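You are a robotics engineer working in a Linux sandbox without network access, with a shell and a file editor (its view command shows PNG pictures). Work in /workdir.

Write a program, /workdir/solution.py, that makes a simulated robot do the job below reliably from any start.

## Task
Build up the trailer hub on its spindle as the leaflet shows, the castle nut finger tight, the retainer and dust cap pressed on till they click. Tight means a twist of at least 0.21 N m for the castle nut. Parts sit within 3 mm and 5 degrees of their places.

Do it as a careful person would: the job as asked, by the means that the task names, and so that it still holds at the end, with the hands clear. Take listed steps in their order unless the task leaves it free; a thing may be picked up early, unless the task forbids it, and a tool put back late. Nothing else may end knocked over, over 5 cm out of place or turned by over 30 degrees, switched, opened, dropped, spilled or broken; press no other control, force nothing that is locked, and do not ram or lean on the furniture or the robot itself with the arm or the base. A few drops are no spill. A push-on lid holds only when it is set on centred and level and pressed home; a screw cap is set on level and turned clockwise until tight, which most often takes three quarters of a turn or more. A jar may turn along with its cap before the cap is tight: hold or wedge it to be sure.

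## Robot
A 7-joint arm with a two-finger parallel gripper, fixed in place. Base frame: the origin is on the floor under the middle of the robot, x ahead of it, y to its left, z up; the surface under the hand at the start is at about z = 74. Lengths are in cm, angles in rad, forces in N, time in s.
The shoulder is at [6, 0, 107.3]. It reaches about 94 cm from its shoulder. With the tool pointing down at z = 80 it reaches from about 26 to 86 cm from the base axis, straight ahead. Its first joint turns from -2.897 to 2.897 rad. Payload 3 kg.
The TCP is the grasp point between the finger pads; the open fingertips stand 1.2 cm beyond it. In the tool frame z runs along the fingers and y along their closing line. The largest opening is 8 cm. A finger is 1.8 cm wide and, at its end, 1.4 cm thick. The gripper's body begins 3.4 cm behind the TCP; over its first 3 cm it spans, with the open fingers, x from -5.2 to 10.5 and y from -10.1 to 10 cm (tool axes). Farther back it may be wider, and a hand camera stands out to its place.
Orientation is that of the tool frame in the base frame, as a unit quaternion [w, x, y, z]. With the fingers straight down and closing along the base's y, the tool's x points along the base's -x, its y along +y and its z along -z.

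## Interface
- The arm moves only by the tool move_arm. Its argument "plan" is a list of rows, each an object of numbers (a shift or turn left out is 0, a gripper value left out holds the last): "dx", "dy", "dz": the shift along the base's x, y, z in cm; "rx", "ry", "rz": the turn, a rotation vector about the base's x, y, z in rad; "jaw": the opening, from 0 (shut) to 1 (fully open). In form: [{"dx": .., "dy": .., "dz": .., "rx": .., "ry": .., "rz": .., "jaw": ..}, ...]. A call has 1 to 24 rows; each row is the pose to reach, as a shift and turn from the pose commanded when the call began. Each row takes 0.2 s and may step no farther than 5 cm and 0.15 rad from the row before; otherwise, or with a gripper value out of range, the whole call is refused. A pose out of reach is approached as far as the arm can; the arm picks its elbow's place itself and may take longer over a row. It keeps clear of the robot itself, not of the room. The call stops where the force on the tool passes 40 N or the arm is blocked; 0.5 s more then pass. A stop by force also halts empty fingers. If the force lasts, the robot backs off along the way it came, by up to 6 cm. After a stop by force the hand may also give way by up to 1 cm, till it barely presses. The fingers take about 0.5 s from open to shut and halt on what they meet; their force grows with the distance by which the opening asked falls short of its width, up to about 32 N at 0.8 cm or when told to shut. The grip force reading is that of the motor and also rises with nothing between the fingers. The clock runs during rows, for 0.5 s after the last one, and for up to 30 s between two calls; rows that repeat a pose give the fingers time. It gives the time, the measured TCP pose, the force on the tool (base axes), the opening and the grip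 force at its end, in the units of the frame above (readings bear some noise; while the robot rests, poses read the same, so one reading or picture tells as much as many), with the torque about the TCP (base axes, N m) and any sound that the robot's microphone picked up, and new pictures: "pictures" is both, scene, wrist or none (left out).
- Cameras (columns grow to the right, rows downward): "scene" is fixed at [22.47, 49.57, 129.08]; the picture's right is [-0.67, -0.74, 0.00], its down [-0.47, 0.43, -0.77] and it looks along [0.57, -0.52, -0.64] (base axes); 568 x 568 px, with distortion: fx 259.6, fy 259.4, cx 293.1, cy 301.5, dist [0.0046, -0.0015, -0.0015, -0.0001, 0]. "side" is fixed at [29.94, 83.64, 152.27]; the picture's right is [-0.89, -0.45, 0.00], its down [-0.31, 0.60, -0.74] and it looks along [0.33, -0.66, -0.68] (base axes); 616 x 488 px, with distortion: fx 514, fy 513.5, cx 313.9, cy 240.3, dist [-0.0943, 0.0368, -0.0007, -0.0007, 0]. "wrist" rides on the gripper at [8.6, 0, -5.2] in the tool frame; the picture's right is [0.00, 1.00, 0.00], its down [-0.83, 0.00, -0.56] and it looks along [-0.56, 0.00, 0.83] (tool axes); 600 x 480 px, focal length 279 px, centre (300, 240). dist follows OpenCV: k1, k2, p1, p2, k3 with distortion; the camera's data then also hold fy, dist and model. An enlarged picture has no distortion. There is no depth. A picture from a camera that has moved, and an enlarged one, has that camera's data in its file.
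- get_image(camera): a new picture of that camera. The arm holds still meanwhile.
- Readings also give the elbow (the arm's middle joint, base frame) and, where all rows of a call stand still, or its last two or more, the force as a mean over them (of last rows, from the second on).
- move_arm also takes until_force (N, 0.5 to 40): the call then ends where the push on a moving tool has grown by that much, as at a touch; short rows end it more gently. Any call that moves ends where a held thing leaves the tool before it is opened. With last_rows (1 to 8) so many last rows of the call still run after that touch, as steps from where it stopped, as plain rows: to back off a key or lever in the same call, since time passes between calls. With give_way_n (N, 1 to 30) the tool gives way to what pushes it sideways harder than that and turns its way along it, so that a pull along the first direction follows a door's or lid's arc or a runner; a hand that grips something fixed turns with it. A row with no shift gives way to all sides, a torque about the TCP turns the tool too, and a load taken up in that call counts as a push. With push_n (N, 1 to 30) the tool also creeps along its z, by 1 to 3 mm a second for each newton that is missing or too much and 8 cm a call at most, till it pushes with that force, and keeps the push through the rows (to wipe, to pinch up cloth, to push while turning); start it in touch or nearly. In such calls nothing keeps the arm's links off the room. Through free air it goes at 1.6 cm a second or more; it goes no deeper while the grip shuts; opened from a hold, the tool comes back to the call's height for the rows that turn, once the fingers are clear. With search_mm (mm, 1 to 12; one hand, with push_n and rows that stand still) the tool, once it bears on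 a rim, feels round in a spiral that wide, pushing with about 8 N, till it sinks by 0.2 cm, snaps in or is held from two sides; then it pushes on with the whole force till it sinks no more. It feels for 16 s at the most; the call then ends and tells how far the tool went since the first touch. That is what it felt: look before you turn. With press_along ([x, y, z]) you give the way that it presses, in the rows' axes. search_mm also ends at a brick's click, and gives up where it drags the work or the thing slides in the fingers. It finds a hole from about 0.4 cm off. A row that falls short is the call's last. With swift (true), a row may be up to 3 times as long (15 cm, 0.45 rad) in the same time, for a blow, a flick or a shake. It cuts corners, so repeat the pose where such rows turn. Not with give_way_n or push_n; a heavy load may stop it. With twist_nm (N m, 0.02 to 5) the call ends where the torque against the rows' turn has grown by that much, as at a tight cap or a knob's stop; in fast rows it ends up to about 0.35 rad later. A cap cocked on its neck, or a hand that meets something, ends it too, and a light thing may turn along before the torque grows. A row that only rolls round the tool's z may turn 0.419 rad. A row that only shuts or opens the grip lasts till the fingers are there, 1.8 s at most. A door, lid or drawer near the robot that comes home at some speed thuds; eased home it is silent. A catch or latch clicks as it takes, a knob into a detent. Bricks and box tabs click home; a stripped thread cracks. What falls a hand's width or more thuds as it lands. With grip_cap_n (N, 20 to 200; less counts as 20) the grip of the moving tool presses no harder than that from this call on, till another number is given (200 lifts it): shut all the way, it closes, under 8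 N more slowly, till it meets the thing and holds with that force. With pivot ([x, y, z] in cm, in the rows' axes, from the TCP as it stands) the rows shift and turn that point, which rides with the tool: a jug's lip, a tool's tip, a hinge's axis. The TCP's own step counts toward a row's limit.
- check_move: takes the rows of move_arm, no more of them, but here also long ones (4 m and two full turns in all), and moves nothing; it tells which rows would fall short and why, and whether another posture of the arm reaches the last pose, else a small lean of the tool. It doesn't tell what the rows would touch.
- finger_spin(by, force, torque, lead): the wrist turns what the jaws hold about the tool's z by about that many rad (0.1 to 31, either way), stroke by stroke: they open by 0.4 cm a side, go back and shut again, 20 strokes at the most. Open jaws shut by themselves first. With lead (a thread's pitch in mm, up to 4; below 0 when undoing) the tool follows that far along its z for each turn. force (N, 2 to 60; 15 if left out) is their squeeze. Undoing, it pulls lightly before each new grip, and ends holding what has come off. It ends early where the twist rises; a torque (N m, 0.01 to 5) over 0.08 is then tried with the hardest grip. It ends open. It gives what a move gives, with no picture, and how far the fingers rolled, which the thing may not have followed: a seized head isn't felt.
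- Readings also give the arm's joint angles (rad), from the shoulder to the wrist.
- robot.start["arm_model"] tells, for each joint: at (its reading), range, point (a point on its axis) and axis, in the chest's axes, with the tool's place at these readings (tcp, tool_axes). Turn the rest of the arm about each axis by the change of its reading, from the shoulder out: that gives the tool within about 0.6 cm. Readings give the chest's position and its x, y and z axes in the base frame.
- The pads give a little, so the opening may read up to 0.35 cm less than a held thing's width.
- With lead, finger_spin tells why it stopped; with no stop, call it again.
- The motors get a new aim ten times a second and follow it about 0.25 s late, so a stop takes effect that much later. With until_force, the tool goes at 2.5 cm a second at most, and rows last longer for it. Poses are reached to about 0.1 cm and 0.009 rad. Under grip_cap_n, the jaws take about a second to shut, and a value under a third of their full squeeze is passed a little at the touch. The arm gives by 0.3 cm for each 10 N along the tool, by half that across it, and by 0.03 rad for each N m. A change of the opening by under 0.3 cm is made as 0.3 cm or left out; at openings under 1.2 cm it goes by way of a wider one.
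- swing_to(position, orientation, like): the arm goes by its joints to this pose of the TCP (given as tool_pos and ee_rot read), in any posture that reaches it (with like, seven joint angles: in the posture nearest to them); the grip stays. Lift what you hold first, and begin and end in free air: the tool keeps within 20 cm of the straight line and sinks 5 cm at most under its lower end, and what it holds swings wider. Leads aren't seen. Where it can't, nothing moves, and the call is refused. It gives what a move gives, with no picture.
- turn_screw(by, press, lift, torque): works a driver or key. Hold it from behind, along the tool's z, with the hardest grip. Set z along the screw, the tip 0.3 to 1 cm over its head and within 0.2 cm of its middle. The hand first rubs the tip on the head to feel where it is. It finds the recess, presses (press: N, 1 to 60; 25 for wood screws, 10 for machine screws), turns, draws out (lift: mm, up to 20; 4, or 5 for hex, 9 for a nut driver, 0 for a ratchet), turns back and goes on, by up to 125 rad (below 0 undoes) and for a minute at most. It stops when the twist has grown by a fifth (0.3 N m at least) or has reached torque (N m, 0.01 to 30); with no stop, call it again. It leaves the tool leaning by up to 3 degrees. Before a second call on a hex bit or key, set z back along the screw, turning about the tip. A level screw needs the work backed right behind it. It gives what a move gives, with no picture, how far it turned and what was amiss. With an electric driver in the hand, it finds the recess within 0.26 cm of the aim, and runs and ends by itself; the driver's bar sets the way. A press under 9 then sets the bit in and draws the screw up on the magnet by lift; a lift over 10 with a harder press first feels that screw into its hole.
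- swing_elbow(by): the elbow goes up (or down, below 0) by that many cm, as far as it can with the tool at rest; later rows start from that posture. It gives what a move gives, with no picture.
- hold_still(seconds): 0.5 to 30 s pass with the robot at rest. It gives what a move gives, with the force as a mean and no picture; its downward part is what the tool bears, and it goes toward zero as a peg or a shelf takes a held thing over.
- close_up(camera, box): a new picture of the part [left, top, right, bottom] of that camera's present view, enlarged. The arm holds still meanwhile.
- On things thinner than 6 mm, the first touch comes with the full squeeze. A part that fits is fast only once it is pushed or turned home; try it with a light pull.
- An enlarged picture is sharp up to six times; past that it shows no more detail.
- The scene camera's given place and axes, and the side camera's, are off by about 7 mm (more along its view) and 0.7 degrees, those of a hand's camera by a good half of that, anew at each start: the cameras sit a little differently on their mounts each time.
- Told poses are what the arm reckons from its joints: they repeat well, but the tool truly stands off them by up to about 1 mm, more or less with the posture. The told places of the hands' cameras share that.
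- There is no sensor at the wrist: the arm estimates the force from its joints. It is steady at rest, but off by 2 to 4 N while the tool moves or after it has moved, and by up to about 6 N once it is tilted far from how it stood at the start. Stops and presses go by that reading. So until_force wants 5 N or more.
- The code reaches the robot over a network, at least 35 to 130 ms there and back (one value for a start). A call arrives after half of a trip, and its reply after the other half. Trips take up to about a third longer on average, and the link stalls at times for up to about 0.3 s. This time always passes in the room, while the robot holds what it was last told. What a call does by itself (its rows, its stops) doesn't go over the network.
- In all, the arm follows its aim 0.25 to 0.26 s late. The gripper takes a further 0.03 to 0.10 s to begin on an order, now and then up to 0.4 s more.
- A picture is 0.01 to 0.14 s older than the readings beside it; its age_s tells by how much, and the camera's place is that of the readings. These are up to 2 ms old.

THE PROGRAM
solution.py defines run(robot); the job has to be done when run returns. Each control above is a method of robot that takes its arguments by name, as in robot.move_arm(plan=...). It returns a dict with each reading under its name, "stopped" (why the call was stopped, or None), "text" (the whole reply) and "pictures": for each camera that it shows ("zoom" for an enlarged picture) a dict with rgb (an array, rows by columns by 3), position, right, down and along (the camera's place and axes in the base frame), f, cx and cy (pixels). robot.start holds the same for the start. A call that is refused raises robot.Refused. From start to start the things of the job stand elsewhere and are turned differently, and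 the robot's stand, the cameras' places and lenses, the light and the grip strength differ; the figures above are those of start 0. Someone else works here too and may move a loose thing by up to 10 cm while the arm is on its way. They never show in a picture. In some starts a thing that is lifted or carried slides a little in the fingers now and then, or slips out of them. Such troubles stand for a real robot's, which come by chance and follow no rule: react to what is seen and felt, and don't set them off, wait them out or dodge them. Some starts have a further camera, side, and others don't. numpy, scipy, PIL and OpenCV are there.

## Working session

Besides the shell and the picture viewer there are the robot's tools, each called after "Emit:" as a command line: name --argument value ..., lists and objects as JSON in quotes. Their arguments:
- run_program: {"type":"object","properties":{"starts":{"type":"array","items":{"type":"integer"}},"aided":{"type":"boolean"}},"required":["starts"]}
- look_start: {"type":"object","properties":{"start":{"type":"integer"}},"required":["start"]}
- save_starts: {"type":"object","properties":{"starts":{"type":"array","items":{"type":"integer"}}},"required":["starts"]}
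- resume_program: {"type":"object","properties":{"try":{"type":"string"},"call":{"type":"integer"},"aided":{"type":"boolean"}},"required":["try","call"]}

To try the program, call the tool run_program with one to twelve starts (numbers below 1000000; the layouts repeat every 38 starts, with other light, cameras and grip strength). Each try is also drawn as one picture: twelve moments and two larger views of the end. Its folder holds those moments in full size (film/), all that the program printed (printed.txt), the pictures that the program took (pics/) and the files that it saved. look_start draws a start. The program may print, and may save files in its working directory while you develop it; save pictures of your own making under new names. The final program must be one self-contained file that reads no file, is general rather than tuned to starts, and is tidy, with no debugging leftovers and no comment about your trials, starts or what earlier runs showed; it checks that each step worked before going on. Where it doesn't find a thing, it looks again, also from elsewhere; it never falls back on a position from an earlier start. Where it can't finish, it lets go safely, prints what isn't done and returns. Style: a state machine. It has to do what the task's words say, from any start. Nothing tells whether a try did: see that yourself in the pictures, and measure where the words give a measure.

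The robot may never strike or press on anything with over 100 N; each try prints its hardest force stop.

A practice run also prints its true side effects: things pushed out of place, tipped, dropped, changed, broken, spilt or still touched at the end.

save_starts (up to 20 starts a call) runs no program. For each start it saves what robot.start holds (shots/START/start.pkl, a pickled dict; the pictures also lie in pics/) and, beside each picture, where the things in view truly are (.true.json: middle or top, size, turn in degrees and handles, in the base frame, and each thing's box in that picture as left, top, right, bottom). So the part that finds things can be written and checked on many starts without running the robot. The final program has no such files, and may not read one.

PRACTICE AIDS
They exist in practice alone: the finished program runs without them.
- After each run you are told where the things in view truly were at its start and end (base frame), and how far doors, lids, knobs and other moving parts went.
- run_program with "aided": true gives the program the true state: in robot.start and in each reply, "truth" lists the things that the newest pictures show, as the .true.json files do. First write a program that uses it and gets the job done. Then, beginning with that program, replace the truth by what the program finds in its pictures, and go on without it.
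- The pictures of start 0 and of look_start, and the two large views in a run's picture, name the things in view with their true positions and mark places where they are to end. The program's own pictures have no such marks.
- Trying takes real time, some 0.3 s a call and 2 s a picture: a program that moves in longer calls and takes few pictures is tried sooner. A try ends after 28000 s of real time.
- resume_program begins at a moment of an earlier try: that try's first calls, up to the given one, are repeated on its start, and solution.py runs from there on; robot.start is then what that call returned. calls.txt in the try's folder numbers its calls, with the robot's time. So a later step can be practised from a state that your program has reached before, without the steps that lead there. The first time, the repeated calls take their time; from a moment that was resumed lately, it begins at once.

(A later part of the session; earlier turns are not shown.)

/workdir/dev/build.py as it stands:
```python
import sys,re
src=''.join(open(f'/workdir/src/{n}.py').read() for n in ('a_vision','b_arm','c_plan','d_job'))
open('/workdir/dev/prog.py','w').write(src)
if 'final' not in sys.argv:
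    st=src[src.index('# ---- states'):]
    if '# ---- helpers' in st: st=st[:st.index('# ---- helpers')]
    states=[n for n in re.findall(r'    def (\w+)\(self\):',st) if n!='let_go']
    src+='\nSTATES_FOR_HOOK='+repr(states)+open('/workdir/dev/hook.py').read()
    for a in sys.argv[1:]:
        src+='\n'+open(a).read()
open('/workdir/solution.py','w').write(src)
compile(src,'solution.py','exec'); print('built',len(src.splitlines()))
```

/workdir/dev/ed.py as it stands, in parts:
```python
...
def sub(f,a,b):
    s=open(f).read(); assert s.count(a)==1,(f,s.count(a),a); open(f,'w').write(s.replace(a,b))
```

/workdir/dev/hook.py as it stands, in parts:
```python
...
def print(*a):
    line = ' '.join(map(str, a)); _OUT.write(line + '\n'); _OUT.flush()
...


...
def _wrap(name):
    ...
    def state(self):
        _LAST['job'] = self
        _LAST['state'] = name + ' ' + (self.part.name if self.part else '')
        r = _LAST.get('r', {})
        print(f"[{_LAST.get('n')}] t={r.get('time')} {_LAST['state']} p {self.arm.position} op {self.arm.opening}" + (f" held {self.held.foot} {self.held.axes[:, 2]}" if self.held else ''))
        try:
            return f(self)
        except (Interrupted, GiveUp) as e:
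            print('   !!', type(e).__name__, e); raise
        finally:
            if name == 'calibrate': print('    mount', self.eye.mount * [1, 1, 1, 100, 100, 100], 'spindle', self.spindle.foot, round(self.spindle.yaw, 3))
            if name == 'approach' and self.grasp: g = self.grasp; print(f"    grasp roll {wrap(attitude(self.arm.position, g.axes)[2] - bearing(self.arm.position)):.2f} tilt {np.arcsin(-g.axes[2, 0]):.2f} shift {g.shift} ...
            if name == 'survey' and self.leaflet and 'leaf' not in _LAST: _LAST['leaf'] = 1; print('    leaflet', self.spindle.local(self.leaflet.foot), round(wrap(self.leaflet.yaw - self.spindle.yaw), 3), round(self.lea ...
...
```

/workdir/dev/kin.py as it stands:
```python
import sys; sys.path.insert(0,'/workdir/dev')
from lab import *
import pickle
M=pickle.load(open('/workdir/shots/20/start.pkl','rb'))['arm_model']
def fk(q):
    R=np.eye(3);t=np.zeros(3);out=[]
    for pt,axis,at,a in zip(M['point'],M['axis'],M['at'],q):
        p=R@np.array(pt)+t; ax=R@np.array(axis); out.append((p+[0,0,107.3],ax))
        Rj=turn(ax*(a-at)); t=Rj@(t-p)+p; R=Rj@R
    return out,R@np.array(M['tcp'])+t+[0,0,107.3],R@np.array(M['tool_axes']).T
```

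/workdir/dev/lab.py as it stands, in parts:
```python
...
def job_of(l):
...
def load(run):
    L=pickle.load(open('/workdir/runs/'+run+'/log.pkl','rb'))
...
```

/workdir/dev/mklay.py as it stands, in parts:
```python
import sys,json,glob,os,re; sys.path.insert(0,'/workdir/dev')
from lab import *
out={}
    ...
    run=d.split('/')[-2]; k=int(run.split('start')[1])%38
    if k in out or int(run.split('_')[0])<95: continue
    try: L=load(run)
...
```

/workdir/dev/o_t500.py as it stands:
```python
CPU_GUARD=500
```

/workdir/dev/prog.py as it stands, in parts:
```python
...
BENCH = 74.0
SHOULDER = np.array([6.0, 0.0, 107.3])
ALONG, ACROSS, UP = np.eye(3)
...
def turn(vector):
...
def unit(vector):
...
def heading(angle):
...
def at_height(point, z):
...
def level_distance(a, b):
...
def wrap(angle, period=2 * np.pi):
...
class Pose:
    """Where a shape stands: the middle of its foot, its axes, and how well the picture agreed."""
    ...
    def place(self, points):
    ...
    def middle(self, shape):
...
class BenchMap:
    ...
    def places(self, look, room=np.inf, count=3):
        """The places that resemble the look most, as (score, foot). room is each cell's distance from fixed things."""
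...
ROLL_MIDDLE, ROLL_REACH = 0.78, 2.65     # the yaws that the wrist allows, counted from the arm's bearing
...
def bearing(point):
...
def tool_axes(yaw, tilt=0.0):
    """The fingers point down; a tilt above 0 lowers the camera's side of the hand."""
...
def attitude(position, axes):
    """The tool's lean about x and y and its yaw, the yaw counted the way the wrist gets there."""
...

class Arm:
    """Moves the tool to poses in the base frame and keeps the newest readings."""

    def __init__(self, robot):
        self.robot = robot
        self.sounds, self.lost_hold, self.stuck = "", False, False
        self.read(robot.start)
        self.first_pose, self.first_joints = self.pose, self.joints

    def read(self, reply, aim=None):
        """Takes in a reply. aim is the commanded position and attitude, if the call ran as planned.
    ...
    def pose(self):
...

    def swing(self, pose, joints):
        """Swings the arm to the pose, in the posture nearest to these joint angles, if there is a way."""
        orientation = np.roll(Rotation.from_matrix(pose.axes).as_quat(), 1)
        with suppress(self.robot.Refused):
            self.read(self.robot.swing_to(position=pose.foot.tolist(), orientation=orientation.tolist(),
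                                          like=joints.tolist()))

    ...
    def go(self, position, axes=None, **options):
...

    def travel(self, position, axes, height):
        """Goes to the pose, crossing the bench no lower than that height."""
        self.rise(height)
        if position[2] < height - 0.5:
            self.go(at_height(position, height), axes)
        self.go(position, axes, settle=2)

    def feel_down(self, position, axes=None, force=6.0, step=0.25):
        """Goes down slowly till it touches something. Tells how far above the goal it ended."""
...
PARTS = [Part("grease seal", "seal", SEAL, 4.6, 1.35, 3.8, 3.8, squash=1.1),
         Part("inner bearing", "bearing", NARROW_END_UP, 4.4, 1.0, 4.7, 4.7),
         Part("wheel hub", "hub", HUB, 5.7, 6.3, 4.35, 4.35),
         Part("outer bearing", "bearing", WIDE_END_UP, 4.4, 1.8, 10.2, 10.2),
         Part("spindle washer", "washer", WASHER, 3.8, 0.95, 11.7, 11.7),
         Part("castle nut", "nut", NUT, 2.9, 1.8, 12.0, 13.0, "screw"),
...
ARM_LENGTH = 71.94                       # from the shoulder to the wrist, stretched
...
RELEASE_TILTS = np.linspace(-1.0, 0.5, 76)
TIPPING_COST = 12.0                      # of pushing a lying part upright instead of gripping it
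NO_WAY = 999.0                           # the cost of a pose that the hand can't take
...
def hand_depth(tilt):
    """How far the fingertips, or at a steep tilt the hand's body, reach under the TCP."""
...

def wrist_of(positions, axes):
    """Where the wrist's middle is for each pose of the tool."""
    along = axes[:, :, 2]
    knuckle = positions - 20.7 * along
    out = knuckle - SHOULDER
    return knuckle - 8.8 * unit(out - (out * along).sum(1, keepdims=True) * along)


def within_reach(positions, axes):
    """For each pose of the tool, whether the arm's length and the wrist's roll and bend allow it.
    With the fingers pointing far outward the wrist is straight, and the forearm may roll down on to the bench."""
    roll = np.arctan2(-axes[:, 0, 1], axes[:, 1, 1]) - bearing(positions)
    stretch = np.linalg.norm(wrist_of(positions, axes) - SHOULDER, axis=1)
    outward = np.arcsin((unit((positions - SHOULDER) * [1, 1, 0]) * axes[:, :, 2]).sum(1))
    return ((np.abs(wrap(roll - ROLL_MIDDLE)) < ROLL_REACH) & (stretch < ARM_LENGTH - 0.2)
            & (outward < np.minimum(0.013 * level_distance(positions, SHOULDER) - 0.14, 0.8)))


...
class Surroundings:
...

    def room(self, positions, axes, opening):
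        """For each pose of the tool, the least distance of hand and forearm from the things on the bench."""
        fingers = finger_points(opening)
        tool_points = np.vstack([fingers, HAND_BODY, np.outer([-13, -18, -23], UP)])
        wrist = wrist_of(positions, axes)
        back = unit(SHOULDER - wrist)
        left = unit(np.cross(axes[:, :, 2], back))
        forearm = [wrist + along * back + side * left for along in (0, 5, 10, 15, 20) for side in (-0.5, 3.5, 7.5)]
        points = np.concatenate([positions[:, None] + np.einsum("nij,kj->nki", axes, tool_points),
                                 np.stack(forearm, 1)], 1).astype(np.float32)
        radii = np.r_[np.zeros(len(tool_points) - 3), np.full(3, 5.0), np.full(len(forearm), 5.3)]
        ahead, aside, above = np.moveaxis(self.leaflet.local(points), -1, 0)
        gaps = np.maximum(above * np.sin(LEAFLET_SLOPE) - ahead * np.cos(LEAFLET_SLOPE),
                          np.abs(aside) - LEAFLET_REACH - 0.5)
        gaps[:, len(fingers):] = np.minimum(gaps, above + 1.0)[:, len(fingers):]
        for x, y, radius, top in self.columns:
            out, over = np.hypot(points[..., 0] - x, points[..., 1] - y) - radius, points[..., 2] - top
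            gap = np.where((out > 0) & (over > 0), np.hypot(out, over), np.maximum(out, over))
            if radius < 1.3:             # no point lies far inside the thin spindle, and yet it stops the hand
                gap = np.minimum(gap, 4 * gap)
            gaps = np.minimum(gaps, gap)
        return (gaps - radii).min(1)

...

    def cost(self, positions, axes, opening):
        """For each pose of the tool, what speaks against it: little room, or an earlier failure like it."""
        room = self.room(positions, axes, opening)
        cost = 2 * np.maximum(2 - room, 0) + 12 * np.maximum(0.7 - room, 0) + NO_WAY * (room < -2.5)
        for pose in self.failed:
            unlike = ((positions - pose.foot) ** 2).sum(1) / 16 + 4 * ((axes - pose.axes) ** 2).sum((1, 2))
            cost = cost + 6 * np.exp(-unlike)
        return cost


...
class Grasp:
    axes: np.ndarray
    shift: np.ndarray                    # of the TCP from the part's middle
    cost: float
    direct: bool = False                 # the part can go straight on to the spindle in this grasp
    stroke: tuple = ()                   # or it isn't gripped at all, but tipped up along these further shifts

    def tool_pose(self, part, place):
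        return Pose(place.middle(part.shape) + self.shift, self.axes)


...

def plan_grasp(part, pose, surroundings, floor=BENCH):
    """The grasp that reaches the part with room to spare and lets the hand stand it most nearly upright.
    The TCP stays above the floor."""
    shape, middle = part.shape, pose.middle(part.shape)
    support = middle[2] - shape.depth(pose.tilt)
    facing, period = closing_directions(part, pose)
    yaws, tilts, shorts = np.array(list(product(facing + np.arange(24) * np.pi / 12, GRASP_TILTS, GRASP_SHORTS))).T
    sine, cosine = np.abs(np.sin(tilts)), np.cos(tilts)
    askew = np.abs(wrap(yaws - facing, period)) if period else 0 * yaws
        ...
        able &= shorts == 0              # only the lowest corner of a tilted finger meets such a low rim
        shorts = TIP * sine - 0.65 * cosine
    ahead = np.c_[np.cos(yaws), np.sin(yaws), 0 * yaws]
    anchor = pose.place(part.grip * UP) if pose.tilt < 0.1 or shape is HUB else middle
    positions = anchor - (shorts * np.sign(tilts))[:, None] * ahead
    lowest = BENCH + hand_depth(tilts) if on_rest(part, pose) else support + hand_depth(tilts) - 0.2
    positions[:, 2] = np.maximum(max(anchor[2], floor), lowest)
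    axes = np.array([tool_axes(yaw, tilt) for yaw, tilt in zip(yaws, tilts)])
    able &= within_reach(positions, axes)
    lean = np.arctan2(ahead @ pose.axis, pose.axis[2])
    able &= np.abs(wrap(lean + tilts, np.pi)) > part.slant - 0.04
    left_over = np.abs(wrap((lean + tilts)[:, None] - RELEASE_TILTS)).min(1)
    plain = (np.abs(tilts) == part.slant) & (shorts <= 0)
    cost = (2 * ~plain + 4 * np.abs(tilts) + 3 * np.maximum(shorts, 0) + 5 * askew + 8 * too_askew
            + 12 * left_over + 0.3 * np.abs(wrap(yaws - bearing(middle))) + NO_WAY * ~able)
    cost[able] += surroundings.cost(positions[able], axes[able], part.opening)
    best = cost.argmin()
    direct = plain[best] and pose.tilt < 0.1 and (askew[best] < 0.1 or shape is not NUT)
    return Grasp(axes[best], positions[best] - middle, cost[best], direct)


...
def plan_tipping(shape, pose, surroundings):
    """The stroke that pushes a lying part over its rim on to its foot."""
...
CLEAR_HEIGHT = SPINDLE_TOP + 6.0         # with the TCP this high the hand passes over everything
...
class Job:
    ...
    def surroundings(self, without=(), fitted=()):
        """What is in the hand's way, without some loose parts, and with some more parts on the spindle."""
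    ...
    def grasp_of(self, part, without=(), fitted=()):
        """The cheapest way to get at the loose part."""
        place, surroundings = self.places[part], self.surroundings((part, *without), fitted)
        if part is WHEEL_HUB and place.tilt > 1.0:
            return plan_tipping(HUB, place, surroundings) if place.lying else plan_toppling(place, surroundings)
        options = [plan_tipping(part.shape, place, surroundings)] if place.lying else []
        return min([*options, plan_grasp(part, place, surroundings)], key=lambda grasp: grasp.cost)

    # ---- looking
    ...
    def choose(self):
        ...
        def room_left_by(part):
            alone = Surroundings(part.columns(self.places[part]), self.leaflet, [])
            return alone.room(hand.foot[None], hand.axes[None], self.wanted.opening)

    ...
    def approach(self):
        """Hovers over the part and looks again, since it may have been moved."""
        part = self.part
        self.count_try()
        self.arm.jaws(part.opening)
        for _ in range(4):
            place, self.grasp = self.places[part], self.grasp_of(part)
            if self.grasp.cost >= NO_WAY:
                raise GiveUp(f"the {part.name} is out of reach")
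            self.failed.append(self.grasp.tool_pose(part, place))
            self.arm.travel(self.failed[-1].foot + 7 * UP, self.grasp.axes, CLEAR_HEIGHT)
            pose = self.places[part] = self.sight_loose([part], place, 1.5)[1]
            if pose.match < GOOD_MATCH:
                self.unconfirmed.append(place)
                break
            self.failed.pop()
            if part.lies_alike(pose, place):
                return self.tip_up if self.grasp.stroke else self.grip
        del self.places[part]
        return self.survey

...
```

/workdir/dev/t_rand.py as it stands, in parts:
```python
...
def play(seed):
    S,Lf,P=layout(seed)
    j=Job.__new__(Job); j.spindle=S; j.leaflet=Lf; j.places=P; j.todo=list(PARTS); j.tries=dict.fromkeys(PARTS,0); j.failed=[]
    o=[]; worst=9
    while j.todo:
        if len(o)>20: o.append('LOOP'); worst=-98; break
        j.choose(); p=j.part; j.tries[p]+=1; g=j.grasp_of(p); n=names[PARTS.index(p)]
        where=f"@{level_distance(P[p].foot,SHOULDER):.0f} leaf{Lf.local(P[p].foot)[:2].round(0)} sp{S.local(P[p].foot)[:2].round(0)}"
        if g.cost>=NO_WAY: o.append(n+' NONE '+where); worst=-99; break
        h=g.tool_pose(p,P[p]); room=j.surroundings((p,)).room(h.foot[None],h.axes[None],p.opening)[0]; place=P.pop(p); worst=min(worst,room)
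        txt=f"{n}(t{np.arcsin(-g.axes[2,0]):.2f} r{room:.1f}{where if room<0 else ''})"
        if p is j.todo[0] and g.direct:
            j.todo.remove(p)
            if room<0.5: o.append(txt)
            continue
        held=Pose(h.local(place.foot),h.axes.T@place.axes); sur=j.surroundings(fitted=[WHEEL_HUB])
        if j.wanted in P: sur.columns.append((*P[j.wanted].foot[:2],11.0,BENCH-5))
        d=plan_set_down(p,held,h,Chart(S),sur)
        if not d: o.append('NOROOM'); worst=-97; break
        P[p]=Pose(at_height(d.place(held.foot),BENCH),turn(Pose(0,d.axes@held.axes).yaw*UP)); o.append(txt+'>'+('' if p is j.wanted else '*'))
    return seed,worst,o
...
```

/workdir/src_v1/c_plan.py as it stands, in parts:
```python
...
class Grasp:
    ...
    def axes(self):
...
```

```bash
cd /workdir; sed -i 's/<95: continue/<60: continue/' dev/mklay.py; python dev/mklay.py; cat dev/ed.py; cat > /tmp/e1.py <<'E'
import sys; sys.path.insert(0,'/workdir/dev')
from ed import *
sub(C,'''def wrist_of(positions, axes):
    """Where the wrist's middle is for each pose of the tool."""
    along = axes[:, :, 2]
    knuckle = positions - 20.7 * along
    out = knuckle - SHOULDER
    return knuckle - 8.8 * unit(out - (out * along).sum(1, keepdims=True) * along)


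def within_reach(positions, axes):
    """For each pose of the tool, whether the arm's length and the wrist's roll and bend allow it.
    With the fingers pointing far outward the wrist is straight, and the forearm may roll down on to the bench."""
    roll = np.arctan2(-axes[:, 0, 1], axes[:, 1, 1]) - bearing(positions)
    stretch = np.linalg.norm(wrist_of(positions, axes) - SHOULDER, axis=1)
    outward = np.arcsin((unit((positions - SHOULDER) * [1, 1, 0]) * axes[:, :, 2]).sum(1))
    return ((np.abs(wrap(roll - ROLL_MIDDLE)) < ROLL_REACH) & (stretch < ARM_LENGTH - 0.2)
            & (outward < np.minimum(0.013 * level_distance(positions, SHOULDER) - 0.14, 0.8)))
''','''def within_reach(positions, axes, twist=0.0):
    """For each pose of the tool, whether the arm's length, the elbow's swing and the wrist's roll and bend allow it.
    With the fingers pointing far outward the wrist is straight, and the forearm may roll down on to the bench."""
    roll = wrap(np.arctan2(-axes[:, 0, 1], axes[:, 1, 1]) - bearing(positions) - ROLL_MIDDLE)
    wrist, hinge = wrist_of(positions, axes, twist)
    stretch = np.linalg.norm(wrist - SHOULDER, axis=1)
    forearm_slant = 0.21 + np.arccos(np.minimum((stretch + 476 / stretch) / 78.56, 1))    # off the line to the shoulder
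    outward = np.arcsin((unit((positions - SHOULDER) * [1, 1, 0]) * axes[:, :, 2]).sum(1))
    return ((np.maximum(np.abs(roll), np.abs(roll + twist)) < ROLL_REACH) & (stretch < ARM_LENGTH - 0.2)
            & (np.abs((hinge * unit(wrist - SHOULDER)).sum(1)) < 0.9 * np.sin(forearm_slant))
            & (outward < np.minimum(0.013 * level_distance(positions, SHOULDER) - 0.14, 0.8)))
''')
sub(B,'''class Arm:
''','''def wrist_of(positions, axes, twist=0.0):
    """For each pose of the tool, the wrist's middle and the axis that it bends about.
    A twist takes the wrist that far round the tool's z, from the side that faces the shoulder."""
    along = axes[:, :, 2]
    knuckle = positions - 20.7 * along
    hinge = unit(np.cross(knuckle - SHOULDER, along))
    hinge = np.cos(twist) * hinge + np.sin(twist) * np.cross(along, hinge)
    return knuckle - 8.8 * np.cross(along, hinge), hinge


class Arm:
''')
sub(C,'''    def room(self, positions, axes, opening):''','''    def room(self, positions, axes, opening, twist=0.0):''')
sub(C,'''        wrist = wrist_of(positions, axes)
        back = unit(SHOULDER - wrist)
        left = unit(np.cross(axes[:, :, 2], back))
''','''        wrist, left = wrist_of(positions, axes, twist)
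        back = unit(SHOULDER - wrist)
''')
sub(C,'''    def cost(self, positions, axes, opening):''','''    def cost(self, positions, axes, opening, twist=0.0):''')
sub(C,'''room = self.room(positions, axes, opening)''','''room = self.room(positions, axes, opening, twist)''')
sub(C,'''def plan_grasp(part, pose, surroundings, floor=BENCH):''','''def plan_grasp(part, pose, surroundings, floor=BENCH, twist=0.0):''')
sub(C,'''    able &= within_reach(positions, axes)''','''    able &= within_reach(positions, axes, twist)''')
sub(C,'''surroundings.cost(positions[able], axes[able], part.opening)''','''surroundings.cost(positions[able], axes[able], part.opening, twist)''')
sub(C,'''    return Grasp(axes[best], positions[best] - middle, cost[best], direct)''','''    return Grasp(axes[best], positions[best] - middle, cost[best], direct, twist)''')
sub(C,'''    stroke: tuple = () ''','''    twist: float = 0.0                   # of the wrist, to keep the forearm off the spindle
    stroke: tuple = () ''')
E
python /tmp/e1.py; python dev/build.py final; cat > /tmp/t.py <<'E'
import sys; sys.path.insert(0,'/workdir/dev')
from lab import *
L=load('114_start29'); j,_=job_of(L[29])
for p in (PARTS[1],PARTS[6]):
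  for tw in np.arange(-1,1.01,0.1):
    s=j.surroundings((p,)); g=plan_grasp(p,j.places[p],s,twist=tw); h=g.tool_pose(p,j.places[p])
    if g.cost<NO_WAY: print(p.name,'tw %.1f cost %.1f room %.1f'%(tw,g.cost,s.room(h.foot[None],h.axes[None],p.opening,tw)[0]),f"roll {wrap(attitude(h.foot, g.axes)[2] - bearing(h.foot)):.2f} tilt {np.arcsin(-g.axes[2, 0]):.2f} shift {g.shift}",wrist_of(h.foot[None],h.axes[None],tw), np.linalg.norm(wrist_of(h.foot[None],h.axes[None],tw)[0]-SHOULDER).round(1))
E
python /tmp/t.py
```

```text
[0, 1, 2, 3, 4, 10, 11, 12, 13, 14, 15, 16, 17, 20, 21, 22, 23, 24, 25, 26, 27, 29]
A,B,C,D=('/workdir/src/%s.py'%n for n in ('a_vision','b_arm','c_plan','d_job'))
def sub(f,a,b):
    s=open(f).read(); assert s.count(a)==1,(f,s.count(a),a); open(f,'w').write(s.replace(a,b))
built 1611
inner bearing tw -0.5 cost 14.6 room 0.4 roll -3.14 tilt -0.78 shift [-0.37 -0.1   0.54] (array([[72.11, 14.47, 84.65]]), array([[-0.57,  0.75, -0.34]])) 71.4
inner bearing tw -0.4 cost 20.2 room -0.0 roll -3.14 tilt -0.78 shift [-0.37 -0.1   0.54] (array([[71.63, 15.16, 84.38]]), array([[-0.52,  0.81, -0.27]])) 71.1
inner bearing tw -0.3 cost 28.1 room -0.6 roll -3.14 tilt -0.78 shift [-0.37 -0.1   0.54] (array([[71.2 , 15.89, 84.17]]), array([[-0.46,  0.86, -0.21]])) 71.0
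inner bearing tw -0.2 cost 34.6 room -1.1 roll -3.14 tilt -0.78 shift [-0.37 -0.1   0.54] (array([[70.81, 16.67, 84.02]]), array([[-0.4 ,  0.9 , -0.14]])) 70.9
inner bearing tw -0.1 cost 36.6 room -1.2 roll 2.88 tilt -0.78 shift [-0.38 -0.01  0.54] (array([[70.74, 18.53, 85.13]]), array([[-0.44,  0.79, -0.42]])) 70.9
inner bearing tw -0.0 cost 42.8 room -1.7 roll -3.14 tilt -0.78 shift [-0.37 -0.1   0.54] (array([[70.21, 18.32, 83.89]]), array([[-0.27,  0.96, -0.  ]])) 70.8
inner bearing tw 0.1 cost 48.6 room -2.1 roll 2.88 tilt -0.78 shift [-0.38 -0.01  0.54] (array([[70.07, 20.02, 84.49]]), array([[-0.32,  0.9 , -0.3 ]])) 70.9
inner bearing tw 0.2 cost 52.5 room -2.4 roll 2.88 tilt -0.78 shift [-0.38 -0.01  0.54] (array([[69.82, 20.83, 84.26]]), array([[-0.25,  0.94, -0.24]])) 71.0
inner bearing tw 0.3 cost 54.5 room -2.5 roll 2.88 tilt -0.78 shift [-0.38 -0.01  0.54] (array([[69.62, 21.67, 84.08]]), array([[-0.19,  0.97, -0.17]])) 71.1
inner bearing tw 0.4 cost 54.4 room -2.5 roll 2.88 tilt -0.78 shift [-0.38 -0.01  0.54] (array([[69.49, 22.53, 83.96]]), array([[-0.12,  0.99, -0.1 ]])) 71.3
nut retainer tw -0.7 cost 44.7 room -1.8 roll 2.88 tilt -0.78 shift [-0.4  -0.05  0.83] (array([[69.09, 20.91, 88.2 ]]), array([[-0.71,  0.23, -0.67]])) 69.2
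nut retainer tw -0.6 cost 33.4 room -1.1 roll 2.88 tilt -0.78 shift [0.   0.   0.83] (array([[68.85, 21.22, 87.6 ]]), array([[-0.69,  0.33, -0.64]])) 69.2
nut retainer tw -0.5 cost 24.4 room -0.4 roll -3.14 tilt -0.55 shift [-0.37 -0.15  0.83] (array([[69.92, 20.68, 89.03]]), array([[-0.7 ,  0.67, -0.25]])) 69.6
nut retainer tw -0.4 cost 24.2 room -0.3 roll 3.14 tilt -0.44 shift [-0.74 -0.29  0.83] (array([[70.43, 21.73, 90.69]]), array([[-0.67,  0.73, -0.17]])) 70.0
nut retainer tw -0.3 cost 14.7 room 0.3 roll -0.53 tilt 0.42 shift [-0.79  0.12  0.83] (array([[70.25, 25.98, 92.29]]), array([[-0.66,  0.67, -0.34]])) 70.9
nut retainer tw -0.2 cost 14.7 room 0.2 roll 2.88 tilt -0.33 shift [-0.4  -0.05  0.83] (array([[71.18, 25.19, 92.52]]), array([[-0.56,  0.81, -0.16]])) 71.4
nut retainer tw -0.1 cost 13.4 room 0.4 roll -0.53 tilt 0.42 shift [-0.79  0.12  0.83] (array([[69.2 , 27.28, 91.75]]), array([[-0.52,  0.8 , -0.28]])) 70.6
nut retainer tw -0.0 cost 11.8 room 0.4 roll -0.53 tilt 0.42 shift [-0.4   0.06  0.83] (array([[69.15, 27.98, 91.5 ]]), array([[-0.44,  0.86, -0.25]])) 70.9
nut retainer tw 0.1 cost 9.8 room 0.5 roll -0.52 tilt 0.42 shift [0.   0.   0.83] (array([[69.18, 28.72, 91.29]]), array([[-0.36,  0.91, -0.22]])) 71.2
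nut retainer tw 0.2 cost 8.0 room 0.7 roll 2.88 tilt -0.33 shift [-0.4  -0.05  0.83] (array([[69.78, 28.37, 92.17]]), array([[-0.22,  0.97, -0.04]])) 71.4
nut retainer tw 0.3 cost 8.4 room 0.7 roll 2.88 tilt -0.44 shift [-0.4  -0.05  0.83] (array([[67.93, 28.75, 90.4 ]]), array([[-0.16,  0.99, -0.02]])) 70.3
nut retainer tw 0.4 cost 7.3 room 0.9 roll 2.88 tilt -0.55 shift [0.   0.   0.83] (array([[66.73, 29.13, 88.46]]), array([[-0.11,  0.99,  0.  ]])) 69.9
nut retainer tw 0.5 cost 21.7 room -0.3 roll 2.88 tilt -0.66 shift [0.   0.   0.83] (array([[65.38, 29.33, 86.38]]), array([[-0.08,  1.  ,  0.03]])) 69.5
```

```bash
cd /workdir; cat > /tmp/t.py <<'E'
import sys; sys.path.insert(0,'/workdir/dev')
from lab import *
L=load('114_start29'); j,_=job_of(L[29])
p=PARTS[1]; s=j.surroundings((p,)); mid=j.places[p].middle(p.shape); b=bearing(mid)
rows=[]
for roll in np.arange(2.4,3.7,0.065):
 for tilt in np.arange(-0.55,-1.15,-0.04):
  for short in (0,0.4,0.8):
    yaw=b+roll; ax=tool_axes(yaw,tilt); pos=mid+short*heading(yaw); pos[2]=max(75,74+hand_depth(tilt)-0.2)
    for tw in np.arange(-1.1,0,0.05):
        w,h=wrist_of(pos[None],ax[None],tw); st=np.linalg.norm(w-SHOULDER)
        if st>71.7: continue
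        sl=0.21+np.arccos(min((st+476/st)/78.56,1)); ratio=abs((h*unit(w-SHOULDER)).sum())/np.sin(sl)
        if ratio>0.9: continue
        rows.append((s.room(pos[None],ax[None],p.opening,tw)[0],roll,tilt,short,tw,st,ratio,w[0,2],(w+7.5*h)[0,2]))
rows=np.array(rows)
for t in np.unique(rows[:,2].round(2)):
    r=rows[np.abs(rows[:,2]-t)<0.01]; print(r[r[:,0].argmax()])
E
time python /tmp/t.py
```

```text
[-0.19  3.7  -1.11  0.   -0.4  71.42  0.81 81.75 87.59]
[-0.25  3.7  -1.07  0.   -0.4  71.53  0.85 81.9  87.4 ]
[-0.27  3.7  -1.03  0.   -0.35 71.54  0.76 82.39 87.73]
[-0.22  3.7  -0.99  0.   -0.35 71.67  0.82 82.59 87.57]
[-0.17  3.7  -0.95  0.4  -0.35 71.5   0.78 82.84 87.48]
[ 0.03  3.37 -0.91  0.8  -0.65 71.27  0.87 81.   81.01]
[ 0.31  3.31 -0.87  0.8  -0.65 71.27  0.88 82.02 80.86]
[ 0.65  3.31 -0.83  0.8  -0.6  71.2   0.89 82.87 81.8 ]
[ 0.97  3.31 -0.79  0.8  -0.55 71.16  0.88 83.7  82.76]
[ 0.72  3.18 -0.75  0.8  -0.5  71.08  0.82 84.96 82.88]
[ 0.2   3.05 -0.71  0.8  -0.45 71.12  0.82 86.35 83.48]
[-0.48  3.05 -0.67  0.8  -0.4  71.19  0.8  86.91 84.42]
[-0.86  3.11 -0.63  0.8  -0.4  71.39  0.89 87.35 85.44]
[-1.39  3.24 -0.59  0.8  -0.35 71.57  0.88 87.69 86.92]
[-2.33  3.05 -0.55  0.8  -0.25 71.66  0.7  88.69 87.2 ]
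real	0m8.631s
user	0m8.674s
sys	0m0.097s
```

```bash
cd /workdir; grep -l "blocked" runs/*/dev.txt | while read f; do echo "$f $(grep -c 'move_arm.*blocked' $f) $(grep -o 'blocked ([a-z ]*' $f | sort | uniq -c | tr '\n' ' ')"; done | tail -30; cat > /tmp/t.py <<'E'
import sys; sys.path.insert(0,'/workdir/dev')
from kin import *
import glob
for d in sorted(glob.glob('/workdir/runs/*_start*/log.pkl')):
    run=d.split('/')[-2]
    if int(run.split('_')[0])<103: continue
    for l in load(run):
        if not (l['state'] or '').startswith('grip'): continue
        p=np.array(l['p']); sp=l['spindle'][0]
        if level_distance(p,SHOULDER)<level_distance(sp,SHOULDER)+6: continue
        q=l['joints']['joint angles']; o,p,R=fk(q); W=o[5][0]; a6=o[5][1]; a5=o[4][1]
        Wm,h=wrist_of(p[None],R[None]); Wm=Wm[0]; K=p-20.7*R[:,2]
        psi=np.arctan2(np.cross(K-Wm,K-W)@R[:,2],(K-Wm)@(K-W))
        def room(W,a6):
            pts=np.array([W-1.5*UP+a*unit(SHOULDER-W)+s*a6 for a in (0,5,10,15,20) for s in (-.5,3.5,7.5)])
            out=level_distance(pts,sp)-1.25; over=pts[:,2]-87.1
            return (np.where((out>0)&(over>0),np.hypot(out,over),np.maximum(out,over))-5.3).min()
        if room(Wm,h[0])<7: print(run,l['state'],p,'psi %.2f model room %.1f actual %.1f'%(psi,room(Wm,h[0]),room(W,a6)))
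E
python /tmp/t.py
```

```text
runs/020_start3/dev.txt 10       7 blocked (forearm on something outside 
runs/041_start3/dev.txt 7       8 blocked (forearm on something outside 
runs/055_start43/dev.txt 2       3 blocked (forearm on something outside 
runs/098_start134/dev.txt 4       3 blocked (forearm on something outside 
runs/114_start29/dev.txt 16      16 blocked (forearm on something outside 
111_start211 grip dust cap [75.15 30.24 77.86] psi 0.04 model room 6.9 actual 7.0
111_start212 grip dust cap [75.6  28.47 77.86] psi 0.04 model room 6.7 actual 6.8
111_start213 grip nut retainer [78.64 14.71 76.79] psi 0.14 model room 4.3 actual 4.4
111_start213 grip dust cap [71.96 22.3  77.9 ] psi 0.17 model room 6.3 actual 6.3
111_start214 grip inner bearing [72.92 46.09 76.64] psi -0.13 model room 2.3 actual 2.2
111_start215 grip nut retainer [62.22 55.   76.88] psi 0.01 model room 3.7 actual 3.7
111_start215 grip dust cap [50.67 68.16 77.8 ] psi -0.02 model room 5.2 actual 5.0
111_start216 grip inner bearing [77.56 25.7  76.41] psi -0.16 model room 4.0 actual 3.8
111_start217 grip grease seal [76.89 21.98 76.78] psi 0.16 model room 6.2 actual 6.9
111_start217 grip castle nut [75.26  7.33 77.31] psi 0.30 model room 4.3 actual 4.4
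111_start228 grip dust cap [79.37 34.51 77.89] psi -0.13 model room 2.6 actual 2.4
111_start230 grip castle nut [85.71 24.86 77.32] psi -0.02 model room 1.8 actual 1.8
111_start230 grip wheel hub [76.51 46.86 81.75] psi -0.08 model room 7.0 actual 6.6
111_start231 grip castle nut [79.94 46.63 77.26] psi 0.16 model room 0.2 actual 0.8
113_start67 grip inner bearing [90.39 24.09 76.8 ] psi -0.44 model room -1.8 actual 0.0
113_start67 grip inner bearing [86.   23.87 76.71] psi -0.14 model room 1.0 actual 0.9
113_start67 grip nut retainer [84.72 30.24 76.72] psi 0.02 model room 0.4 actual 0.3
```

```bash
cd /workdir; cat > /tmp/e2.py <<'E'
import sys; sys.path.insert(0,'/workdir/dev')
from ed import *
sub(B,'''    def swing(self, pose, joints):''','''    def posture_for(self, pose, twist):
        """The joint angles that put the tool at the pose, with the wrist twisted that far."""
        model, wrist = self.robot.start["arm_model"], wrist_of(pose.foot[None], pose.axes[None], twist)[0][0]

        def misfit(joints):
            links = [Pose(SHOULDER * UP)]
            for point, axis, angle in zip(np.array(model["point"]), np.array(model["axis"]), joints - model["at"]):
                axes = links[-1].axes @ turn(angle * axis)
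                links.append(Pose(links[-1].place(point) - axes @ point, axes))
            return np.r_[links[7].place(np.array(model["tcp"])) - pose.foot,
                         20 * (links[7].axes @ np.transpose(model["tool_axes"]) - pose.axes).ravel(),
                         links[5].place(np.array(model["point"][5])) - wrist]

        low, high = np.transpose(model["range"])
        return least_squares(misfit, np.clip(self.joints, low, high), bounds=(low, high)).x

    def swing(self, pose, joints):''')
sub(B,'''    def travel(self, position, axes, height):''','''    def travel(self, position, axes, height, twist=0.0):''')
sub(B,'''            self.go(at_height(position, height), axes)
        self.go(position, axes, settle=2)''','''            self.go(at_height(position, height), axes)
        if twist:
            self.swing(Pose(position, axes), self.posture_for(Pose(position, axes), twist))
        self.go(position, axes, settle=2)''')
sub(C,'''TIPPING_COST = 12.0 ''','''WRIST_TWISTS = (-0.5, -0.25, 0.25, 0.5)
TWISTING_COST = 4.0                      # of swinging the arm into another posture for a grasp
TIPPING_COST = 12.0 ''')
sub(C,'''            + 12 * left_over + 0.3 * np.abs(wrap(yaws - bearing(middle))) + NO_WAY * ~able)''',
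'''            + 12 * left_over + 0.3 * np.abs(wrap(yaws - bearing(middle))) + TWISTING_COST * bool(twist)
            + NO_WAY * ~able)''')
sub(D,'''        options = [plan_tipping(part.shape, place, surroundings)] if place.lying else []
        return min([*options, plan_grasp(part, place, surroundings)], key=lambda grasp: grasp.cost)
''','''        options = [plan_grasp(part, place, surroundings)]
        if options[0].cost > 2 * TWISTING_COST:
            options += [plan_grasp(part, place, surroundings, twist=twist) for twist in WRIST_TWISTS]
        if place.lying:
            options.append(plan_tipping(part.shape, place, surroundings))
        return min(options, key=lambda grasp: grasp.cost)
''')
sub(D,'''hand.axes[None], self.wanted.opening)''','''hand.axes[None], self.wanted.opening, free.twist)''')
sub(D,'''self.failed[-1].foot + 7 * UP, self.grasp.axes, CLEAR_HEIGHT)''','''self.failed[-1].foot + 7 * UP, self.grasp.axes, CLEAR_HEIGHT, self.grasp.twist)''')
sub('/workdir/dev/hook.py','''direct {g.direct}")''','''direct {g.direct} twist {g.twist} q {self.arm.joints}")''')
E
python /tmp/e2.py; python dev/build.py final; cat > /tmp/t.py <<'E'
import sys; sys.path.insert(0,'/workdir/dev')
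from kin import *
L=load('114_start29'); j,_=job_of(L[29])
p=PARTS[1]; g=j.grasp_of(p); print(g)
h=g.tool_pose(p,j.places[p]); a=Arm.__new__(Arm); a.robot=types.SimpleNamespace(start={'arm_model':M}); a.joints=np.array(L[29]['joints']['joint angles'])
for dz in (0,1.5,7,12,18):
    hp=Pose(h.foot+dz*UP,h.axes); q=a.posture_for(hp,g.twist); o,t,R=fk(q); print(dz,q,t-hp.foot,o[5][0]-wrist_of(hp.foot[None],hp.axes[None],g.twist)[0],o[3][0])
E
python /tmp/t.py; cat > dev/t_plan38.py <<'E'
import sys; sys.path.insert(0,'/workdir/dev')
from t_rand import *
import t_rand
LAY=pickle.load(open('/workdir/dev/lay38.pkl','rb'))
def lay(k):
    l=LAY[k]; return Pose(*l['spindle']),Pose(*l['leaflet']),{PARTS[i]:Pose(*p) for i,p in l['places'].items()}
t_rand.layout=lay
if __name__=='__main__':
    with Pool(2) as pool:
        for s,w,o in pool.map(play,sorted(LAY)): print(s,round(w,1),' '.join(o))
E
python - <<'E'
s=open('/workdir/dev/t_rand.py').read()
s=s.replace("h.axes[None],p.opening)[0]","h.axes[None],p.opening,g.twist)[0]").replace("""r{room:.1f}{where""","""r{room:.1f}{' TW%.2f'%g.twist if g.twist else ''}{where""")
open('/workdir/dev/t_rand.py','w').write(s)
E
time python dev/t_plan38.py
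```

```text
built 1636
Grasp(axes=array([[ 0.68,  0.27,  0.68],
       [ 0.2 , -0.96,  0.19],
       [ 0.7 ,  0.  , -0.71]]), shift=array([-0.37, -0.1 ,  0.54]), cost=np.float64(18.59355670238162), direct=np.False_, twist=-0.5, stroke=())
0 [ 0.04  1.54  0.45  0.72 -0.98  0.2  -2.64] [0. 0. 0.] [[-0. -0. -0.]] [ 37.66   4.8  100.85]
1.5 [ 0.06  1.46  0.35  0.81 -0.88  0.17 -2.64] [0. 0. 0.] [[-0. -0. -0.]] [ 38.04   4.76 103.12]
7 [ 0.07  1.27  0.28  1.   -0.78  0.15 -2.64] [0. 0. 0.] [[-0. -0. -0.]] [ 38.31   4.44 108.98]
12 [ 0.03  1.16  0.32  1.09 -0.79  0.19 -2.64] [0. 0. 0.] [[-0. -0. -0.]] [ 37.97   3.72 112.84]
18 [-0.03  1.06  0.43  1.15 -0.84  0.27 -2.64] [0. 0. 0.] [[-0. -0. -0.]] [ 37.3    2.45 116.31]
0 1.1 washer(t-0.00 r1.2)> nut(t0.12 r2.1)>
1 1.9 
2 1.2 nut(t0.22 r1.8)> hub(t0.33 r4.0)>
3 0.7 nut(t-0.78 r0.7 TW-0.50)>
4 2.0 seal(t-0.55 r2.5)> nut(t-0.00 r2.5)>
10 1.4 inner(t-0.44 r2.2)>
11 1.5 inner(t0.22 r3.3)> retainer(t-0.00 r1.5)> hub(t0.22 r4.9)>
12 2.0 nut(t-0.00 r2.0)> retainer(t-0.00 r2.2)> hub(t0.42 r7.2)>
13 1.9 nut(t-0.00 r1.9)>
14 2.0 hub(t-0.00 r6.6)>* nut(t-0.00 r2.8)> retainer(t-0.00 r2.3)>
15 0.9 hub(t-0.00 r1.6)>* seal(t0.22 r0.9)> nut(t-0.33 r1.9)> retainer(t-0.00 r2.6)>
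16 1.7 retainer(t-0.00 r2.7)> hub(t0.33 r7.9)>
17 1.6 inner(t-0.78 r1.7)>
20 2.0 inner(t0.12 r2.5)> cap(t0.58 r2.0)>
21 1.5 nut(t-0.00 r1.5)>
22 1.7 cap(t-0.22 r1.8)>
23 1.1 retainer(t-0.00 r1.5)> cap(t-0.22 r1.1)>
24 1.8 inner(t-0.12 r1.8)> retainer(t0.12 r4.8)>
25 2.2 nut(t-0.00 r3.3)> retainer(t-0.00 r2.4)> hub(t0.42 r6.2)>
26 0.8 
27 1.9 nut(t-0.00 r2.2)>
29 0.4 inner(t-0.78 r0.4 TW-0.50)> outer(t-0.00 r2.1)> nut(t-0.00 r3.6)> retainer(t-0.33 r0.9 TW0.25)>
real	1m28.277s
user	2m41.087s
sys	0m6.302s
```

```bash
cd /workdir; python dev/build.py dev/o_t500.py; grep -A4 "approach castle" runs/111_start231/dev.txt | grep grasp
```

```text
built 1762
    grasp roll 0.38 tilt 0.58 shift [-0.24 -0.32  0.91] cost 15.6 direct False
    grasp roll 0.02 tilt -0.00 shift [0.   0.   0.91] cost 0.0 direct True
    grasp roll -0.28 tilt -0.00 shift [0.   0.   0.91] cost 0.1 direct True
```

Emit:
run_program --starts '[29,105,269,143]'

```text
start 29: the program ran to its end; ended at 669 s after 324 calls; force stops 0; side effects: none; picture: runs/116_start29/film.png
truly, at the start (base frame, cm): grease seal middle [59.3, 51.4, 74.4], turned -107.0 degrees; taper bearing middle [90.7, 24.1, 74.7], turned 152.0 degrees; wheel hub middle [58.6, 29.4, 78.0], turned 12.0 degrees; taper bearing middle [65.8, 14.9, 74.8], turned 128.0 degrees; spindle washer middle [57.0, 1.3, 75.7], turned 59.0 degrees; castle nut middle [77.2, 13.5, 74.9], turned -178.0 degrees; nut retainer middle [85.0, 31.2, 74.5], turned -113.0 degrees; dust cap middle [73.0, 40.9, 75.6], turned 15.0 degrees
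truly, at the end (base frame, cm): grease seal middle [73.0, 25.0, 78.2], turned -131.0 degrees; taper bearing middle [73.0, 25.0, 79.5], turned -22.0 degrees; wheel hub middle [73.0, 25.0, 82.4], turned 23.0 degrees; taper bearing middle [73.0, 25.0, 85.0], turned 72.0 degrees; spindle washer middle [73.0, 25.1, 85.9], turned 111.0 degrees; castle nut middle [73.0, 25.0, 86.9], turned 101.0 degrees; nut retainer middle [73.0, 25.0, 88.0], turned -85.0 degrees; dust cap middle [73.0, 25.0, 87.4], turned 94.0 degrees; leaflet middle [105.6, 31.6, 87.3], turned -89.0 degrees
The hub is built up.
END t 668.6 calls 324 pictures 82 cpu 56

start 105: the program ran to its end; ended at 875 s after 444 calls; force stops 0; side effects: none; picture: runs/116_start105/film.png
truly, at the start (base frame, cm): grease seal middle [59.3, 51.4, 74.4], turned -107.0 degrees; taper bearing middle [90.7, 24.1, 74.7], turned 152.0 degrees; wheel hub middle [58.6, 29.4, 78.0], turned 12.0 degrees; taper bearing middle [65.8, 14.9, 74.8], turned 128.0 degrees; spindle washer middle [57.0, 1.3, 75.7], turned 59.0 degrees; castle nut middle [77.2, 13.5, 74.9], turned -178.0 degrees; nut retainer middle [85.0, 31.2, 74.5], turned -113.0 degrees; dust cap middle [73.0, 40.9, 75.6], turned 15.0 degrees; washer rest middle [57.0, 1.3, 74.8], turned -31.0 degrees
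truly, at the end (base frame, cm): grease seal middle [73.0, 25.0, 78.2], turned -127.0 degrees; taper bearing middle [73.0, 25.0, 79.5], turned -21.0 degrees; wheel hub middle [73.0, 25.0, 82.4], turned 19.0 degrees; taper bearing middle [72.9, 25.0, 85.0], turned 64.0 degrees; spindle washer middle [73.0, 25.0, 85.9], turned 110.0 degrees; castle nut middle [73.0, 25.0, 86.9], turned -176.0 degrees; nut retainer middle [73.0, 25.0, 88.0], turned -84.0 degrees; dust cap middle [73.0, 25.0, 87.4], turned 99.0 degrees; leaflet middle [105.6, 31.6, 87.3], turned -89.0 degrees
The hub is built up.
END t 875.0 calls 444 pictures 111 cpu 102

start 269: the program ran to its end; ended at 559 s after 289 calls; force stops 0; side effects: none; picture: runs/116_start269/film.png
truly, at the start (base frame, cm): grease seal middle [26.3, 52.5, 74.4], turned 145.0 degrees; taper bearing middle [45.5, 38.4, 74.7], turned -41.0 degrees; wheel hub middle [42.9, 67.7, 78.0], turned 139.0 degrees; taper bearing middle [61.6, 29.0, 74.8], turned 113.0 degrees; spindle washer middle [78.9, 23.4, 75.7], turned 103.0 degrees; castle nut middle [80.2, 47.1, 74.9], turned -51.0 degrees; nut retainer middle [53.2, 33.1, 74.5], turned -17.0 degrees; dust cap middle [70.0, 35.1, 75.6], turned -154.0 degrees
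truly, at the end (base frame, cm): grease seal middle [58.7, 44.5, 78.2], turned 111.0 degrees; taper bearing middle [58.7, 44.5, 79.5], turned -45.0 degrees; wheel hub middle [58.7, 44.5, 82.4], turned 130.0 degrees; taper bearing middle [58.7, 44.5, 85.0], turned 135.0 degrees; spindle washer middle [58.7, 44.6, 85.9], turned 131.0 degrees; castle nut middle [58.7, 44.5, 86.9], turned -59.0 degrees; nut retainer middle [58.7, 44.5, 88.0], turned -40.0 degrees; dust cap middle [58.7, 44.5, 87.4], turned 142.0 degrees; leaflet middle [82.2, 67.3, 87.3], turned -44.0 degrees
The hub is built up.
END t 558.8 calls 289 pictures 74 cpu 37

start 143: the program ran to its end; ended at 714 s after 375 calls; force stops 0; side effects: none; picture: runs/116_start143/film.png
truly, at the start (base frame, cm): grease seal middle [59.3, 51.3, 74.4], turned -107.0 degrees; taper bearing middle [90.7, 24.1, 74.7], turned 152.0 degrees; wheel hub middle [58.6, 29.4, 78.0], turned 11.0 degrees; taper bearing middle [65.8, 14.9, 74.8], turned 128.0 degrees; spindle washer middle [57.0, 1.2, 75.7], turned 59.0 degrees; castle nut middle [77.2, 13.5, 74.9], turned -178.0 degrees; nut retainer middle [85.0, 31.1, 74.5], turned -113.0 degrees; dust cap middle [73.0, 40.9, 75.6], turned 15.0 degrees; washer rest middle [57.0, 1.2, 74.8], turned -31.0 degrees
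truly, at the end (base frame, cm): grease seal middle [73.0, 25.0, 78.2], turned -130.0 degrees; taper bearing middle [73.0, 25.0, 79.5], turned -90.0 degrees; wheel hub middle [73.1, 25.0, 82.4], turned 20.0 degrees; taper bearing middle [73.0, 25.0, 85.0], turned 55.0 degrees; spindle washer middle [73.1, 25.0, 85.9], turned 111.0 degrees; castle nut middle [73.0, 25.0, 86.9], turned 100.0 degrees; nut retainer middle [73.0, 25.0, 88.0], turned 67.0 degrees; dust cap middle [73.1, 25.0, 87.4], turned 20.0 degrees; leaflet middle [105.7, 31.6, 87.3], turned -89.0 degrees
The hub is built up.
END t 714.0 calls 375 pictures 92 cpu 46
```

```bash
cd /workdir; for s in 29 105 269 143; do echo == $s; grep -B1 -A1 -E "twist -?0\.[1-9]|blocked|REFUSED" runs/116_start$s/dev.txt | cut -c1-210; done; python dev/summ.py 116 400
```

```text
== 29
    fit[29] NARROW_END_UP [90.73 24.19 74.05] tilt 0.0 m 0.85 
    grasp roll -3.14 tilt -0.78 shift [-0.37 -0.1   0.54] cost 18.4 direct False twist -0.5 q [ 0.07  1.27  0.28  1.   -0.78  0.14 -2.64]
[65] t=109.8 grip inner bearing p [90.17 23.97 82.36] op 6.4
== 105
    fit[25] NARROW_END_UP [90.56 24.18 74.02] tilt 0.0 m 0.81 
    grasp roll -3.14 tilt -0.78 shift [-0.37 -0.11  0.54] cost 18.9 direct False twist -0.5 q [ 0.07  1.27  0.29  1.   -0.79  0.15 -2.63]
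[60] t=89.6 grip inner bearing p [90.12 24.04 82.31] op 6.38
== 269
    fit[29] NUT [80.22 47.07 73.98] tilt 0.0 m 0.81 
    grasp roll -3.03 tilt -0.78 shift [0.   0.   0.91] cost 12.7 direct False twist -0.5 q [ 0.25  1.32  0.48  0.98 -0.83  0.19 -2.85]
[81] t=120.6 grip castle nut p [80.1  47.03 82.77] op 4.87
      82 move_arm {'until_force': 6} p [80.17, 47.16, 77.46] F [4.3, 0.6, 0.6] op 4.87 {'row 11: the arm was blocked'}
    fit[30] NUT [80.26 47.08 73.99] tilt 0.0 m 0.90 
      84 move_arm {} p [80.32, 47.01, 77.36] F [2.9, 1.1, 0.8] op 4.87 {'row 1: the arm was blocked'}
   !! Interrupted stopped in row 1: the arm was blocked; the commanded pose is now the measured one
[84] t=125.2 recover castle nut p [80.32 47.01 77.36] op 4.87
--
    fit[56] NUT [80.21 47.07 73.94] tilt 0.0 m 0.94 
    grasp roll 0.38 tilt 0.58 shift [-0.47 -0.65  0.91] cost 14.9 direct False twist 0.25 q [ 0.61  1.24 -0.1   0.89  0.58  0.53 -0.77]
[196] t=293.2 grip castle nut p [79.79 46.52 82.66] op 4.92
== 143
    fit[25] NARROW_END_UP [90.75 24.   74.03] tilt 0.0 m 0.88 
    grasp roll 3.14 tilt -0.78 shift [-0.37 -0.1   0.54] cost 18.6 direct False twist -0.5 q [ 0.06  1.27  0.28  1.   -0.79  0.15 -2.64]
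[61] t=92.1 grip inner bearing p [90.14 23.9  82.27] op 6.4
116_start29 21find_leaflet:gresea 71set_down:innbea c 119set_down:outbea 141set_down:casnut 163set_down:nutret snap30 snap30 | The hub is built up. t 668.6 calls 324 pictures 82 cpu 56
116_start105 16find_leaflet:gresea 66set_down:innbea 111set_down:outbea 132set_down:casnut 154set_down:nutret !LEFT 243recover:casnut thud !LEFT 259recover:casnut 277set_down:casnut 312set_down:casnut !LEFT 334recover:casnut thud !LEFT 351recover:casnut thud !LEFT 367recover:casnut snap20 snap10 | The hub is built up. t 875.0 calls 444 pictures 111 cpu 102
116_start143 16find_leaflet:gresea 67set_down:innbea thud !LEFT 69recover:innbea 88set_down:innbea 133set_down:outbea 155set_down:casnut 176set_down:nutret thud !LEFT 177recover:nutret 193set_down:nutret thud !LEFT 195recover:nutret thud !LEFT 235recover:outbea snap30 !LEFT 346recover:duscap snap20 | The hub is built up. t 714.0 calls 375 pictures 92 cpu 46
116_start269 16find_leaflet:gresea !stopped in row 1: the arm wa 84recover:casnut !the part isn't there 120recover:outbea 179set_down:duscap 202set_down:casnut snap30 snap20 | The hub is built up. t 558.8 calls 289 pictures 74 cpu 37
```

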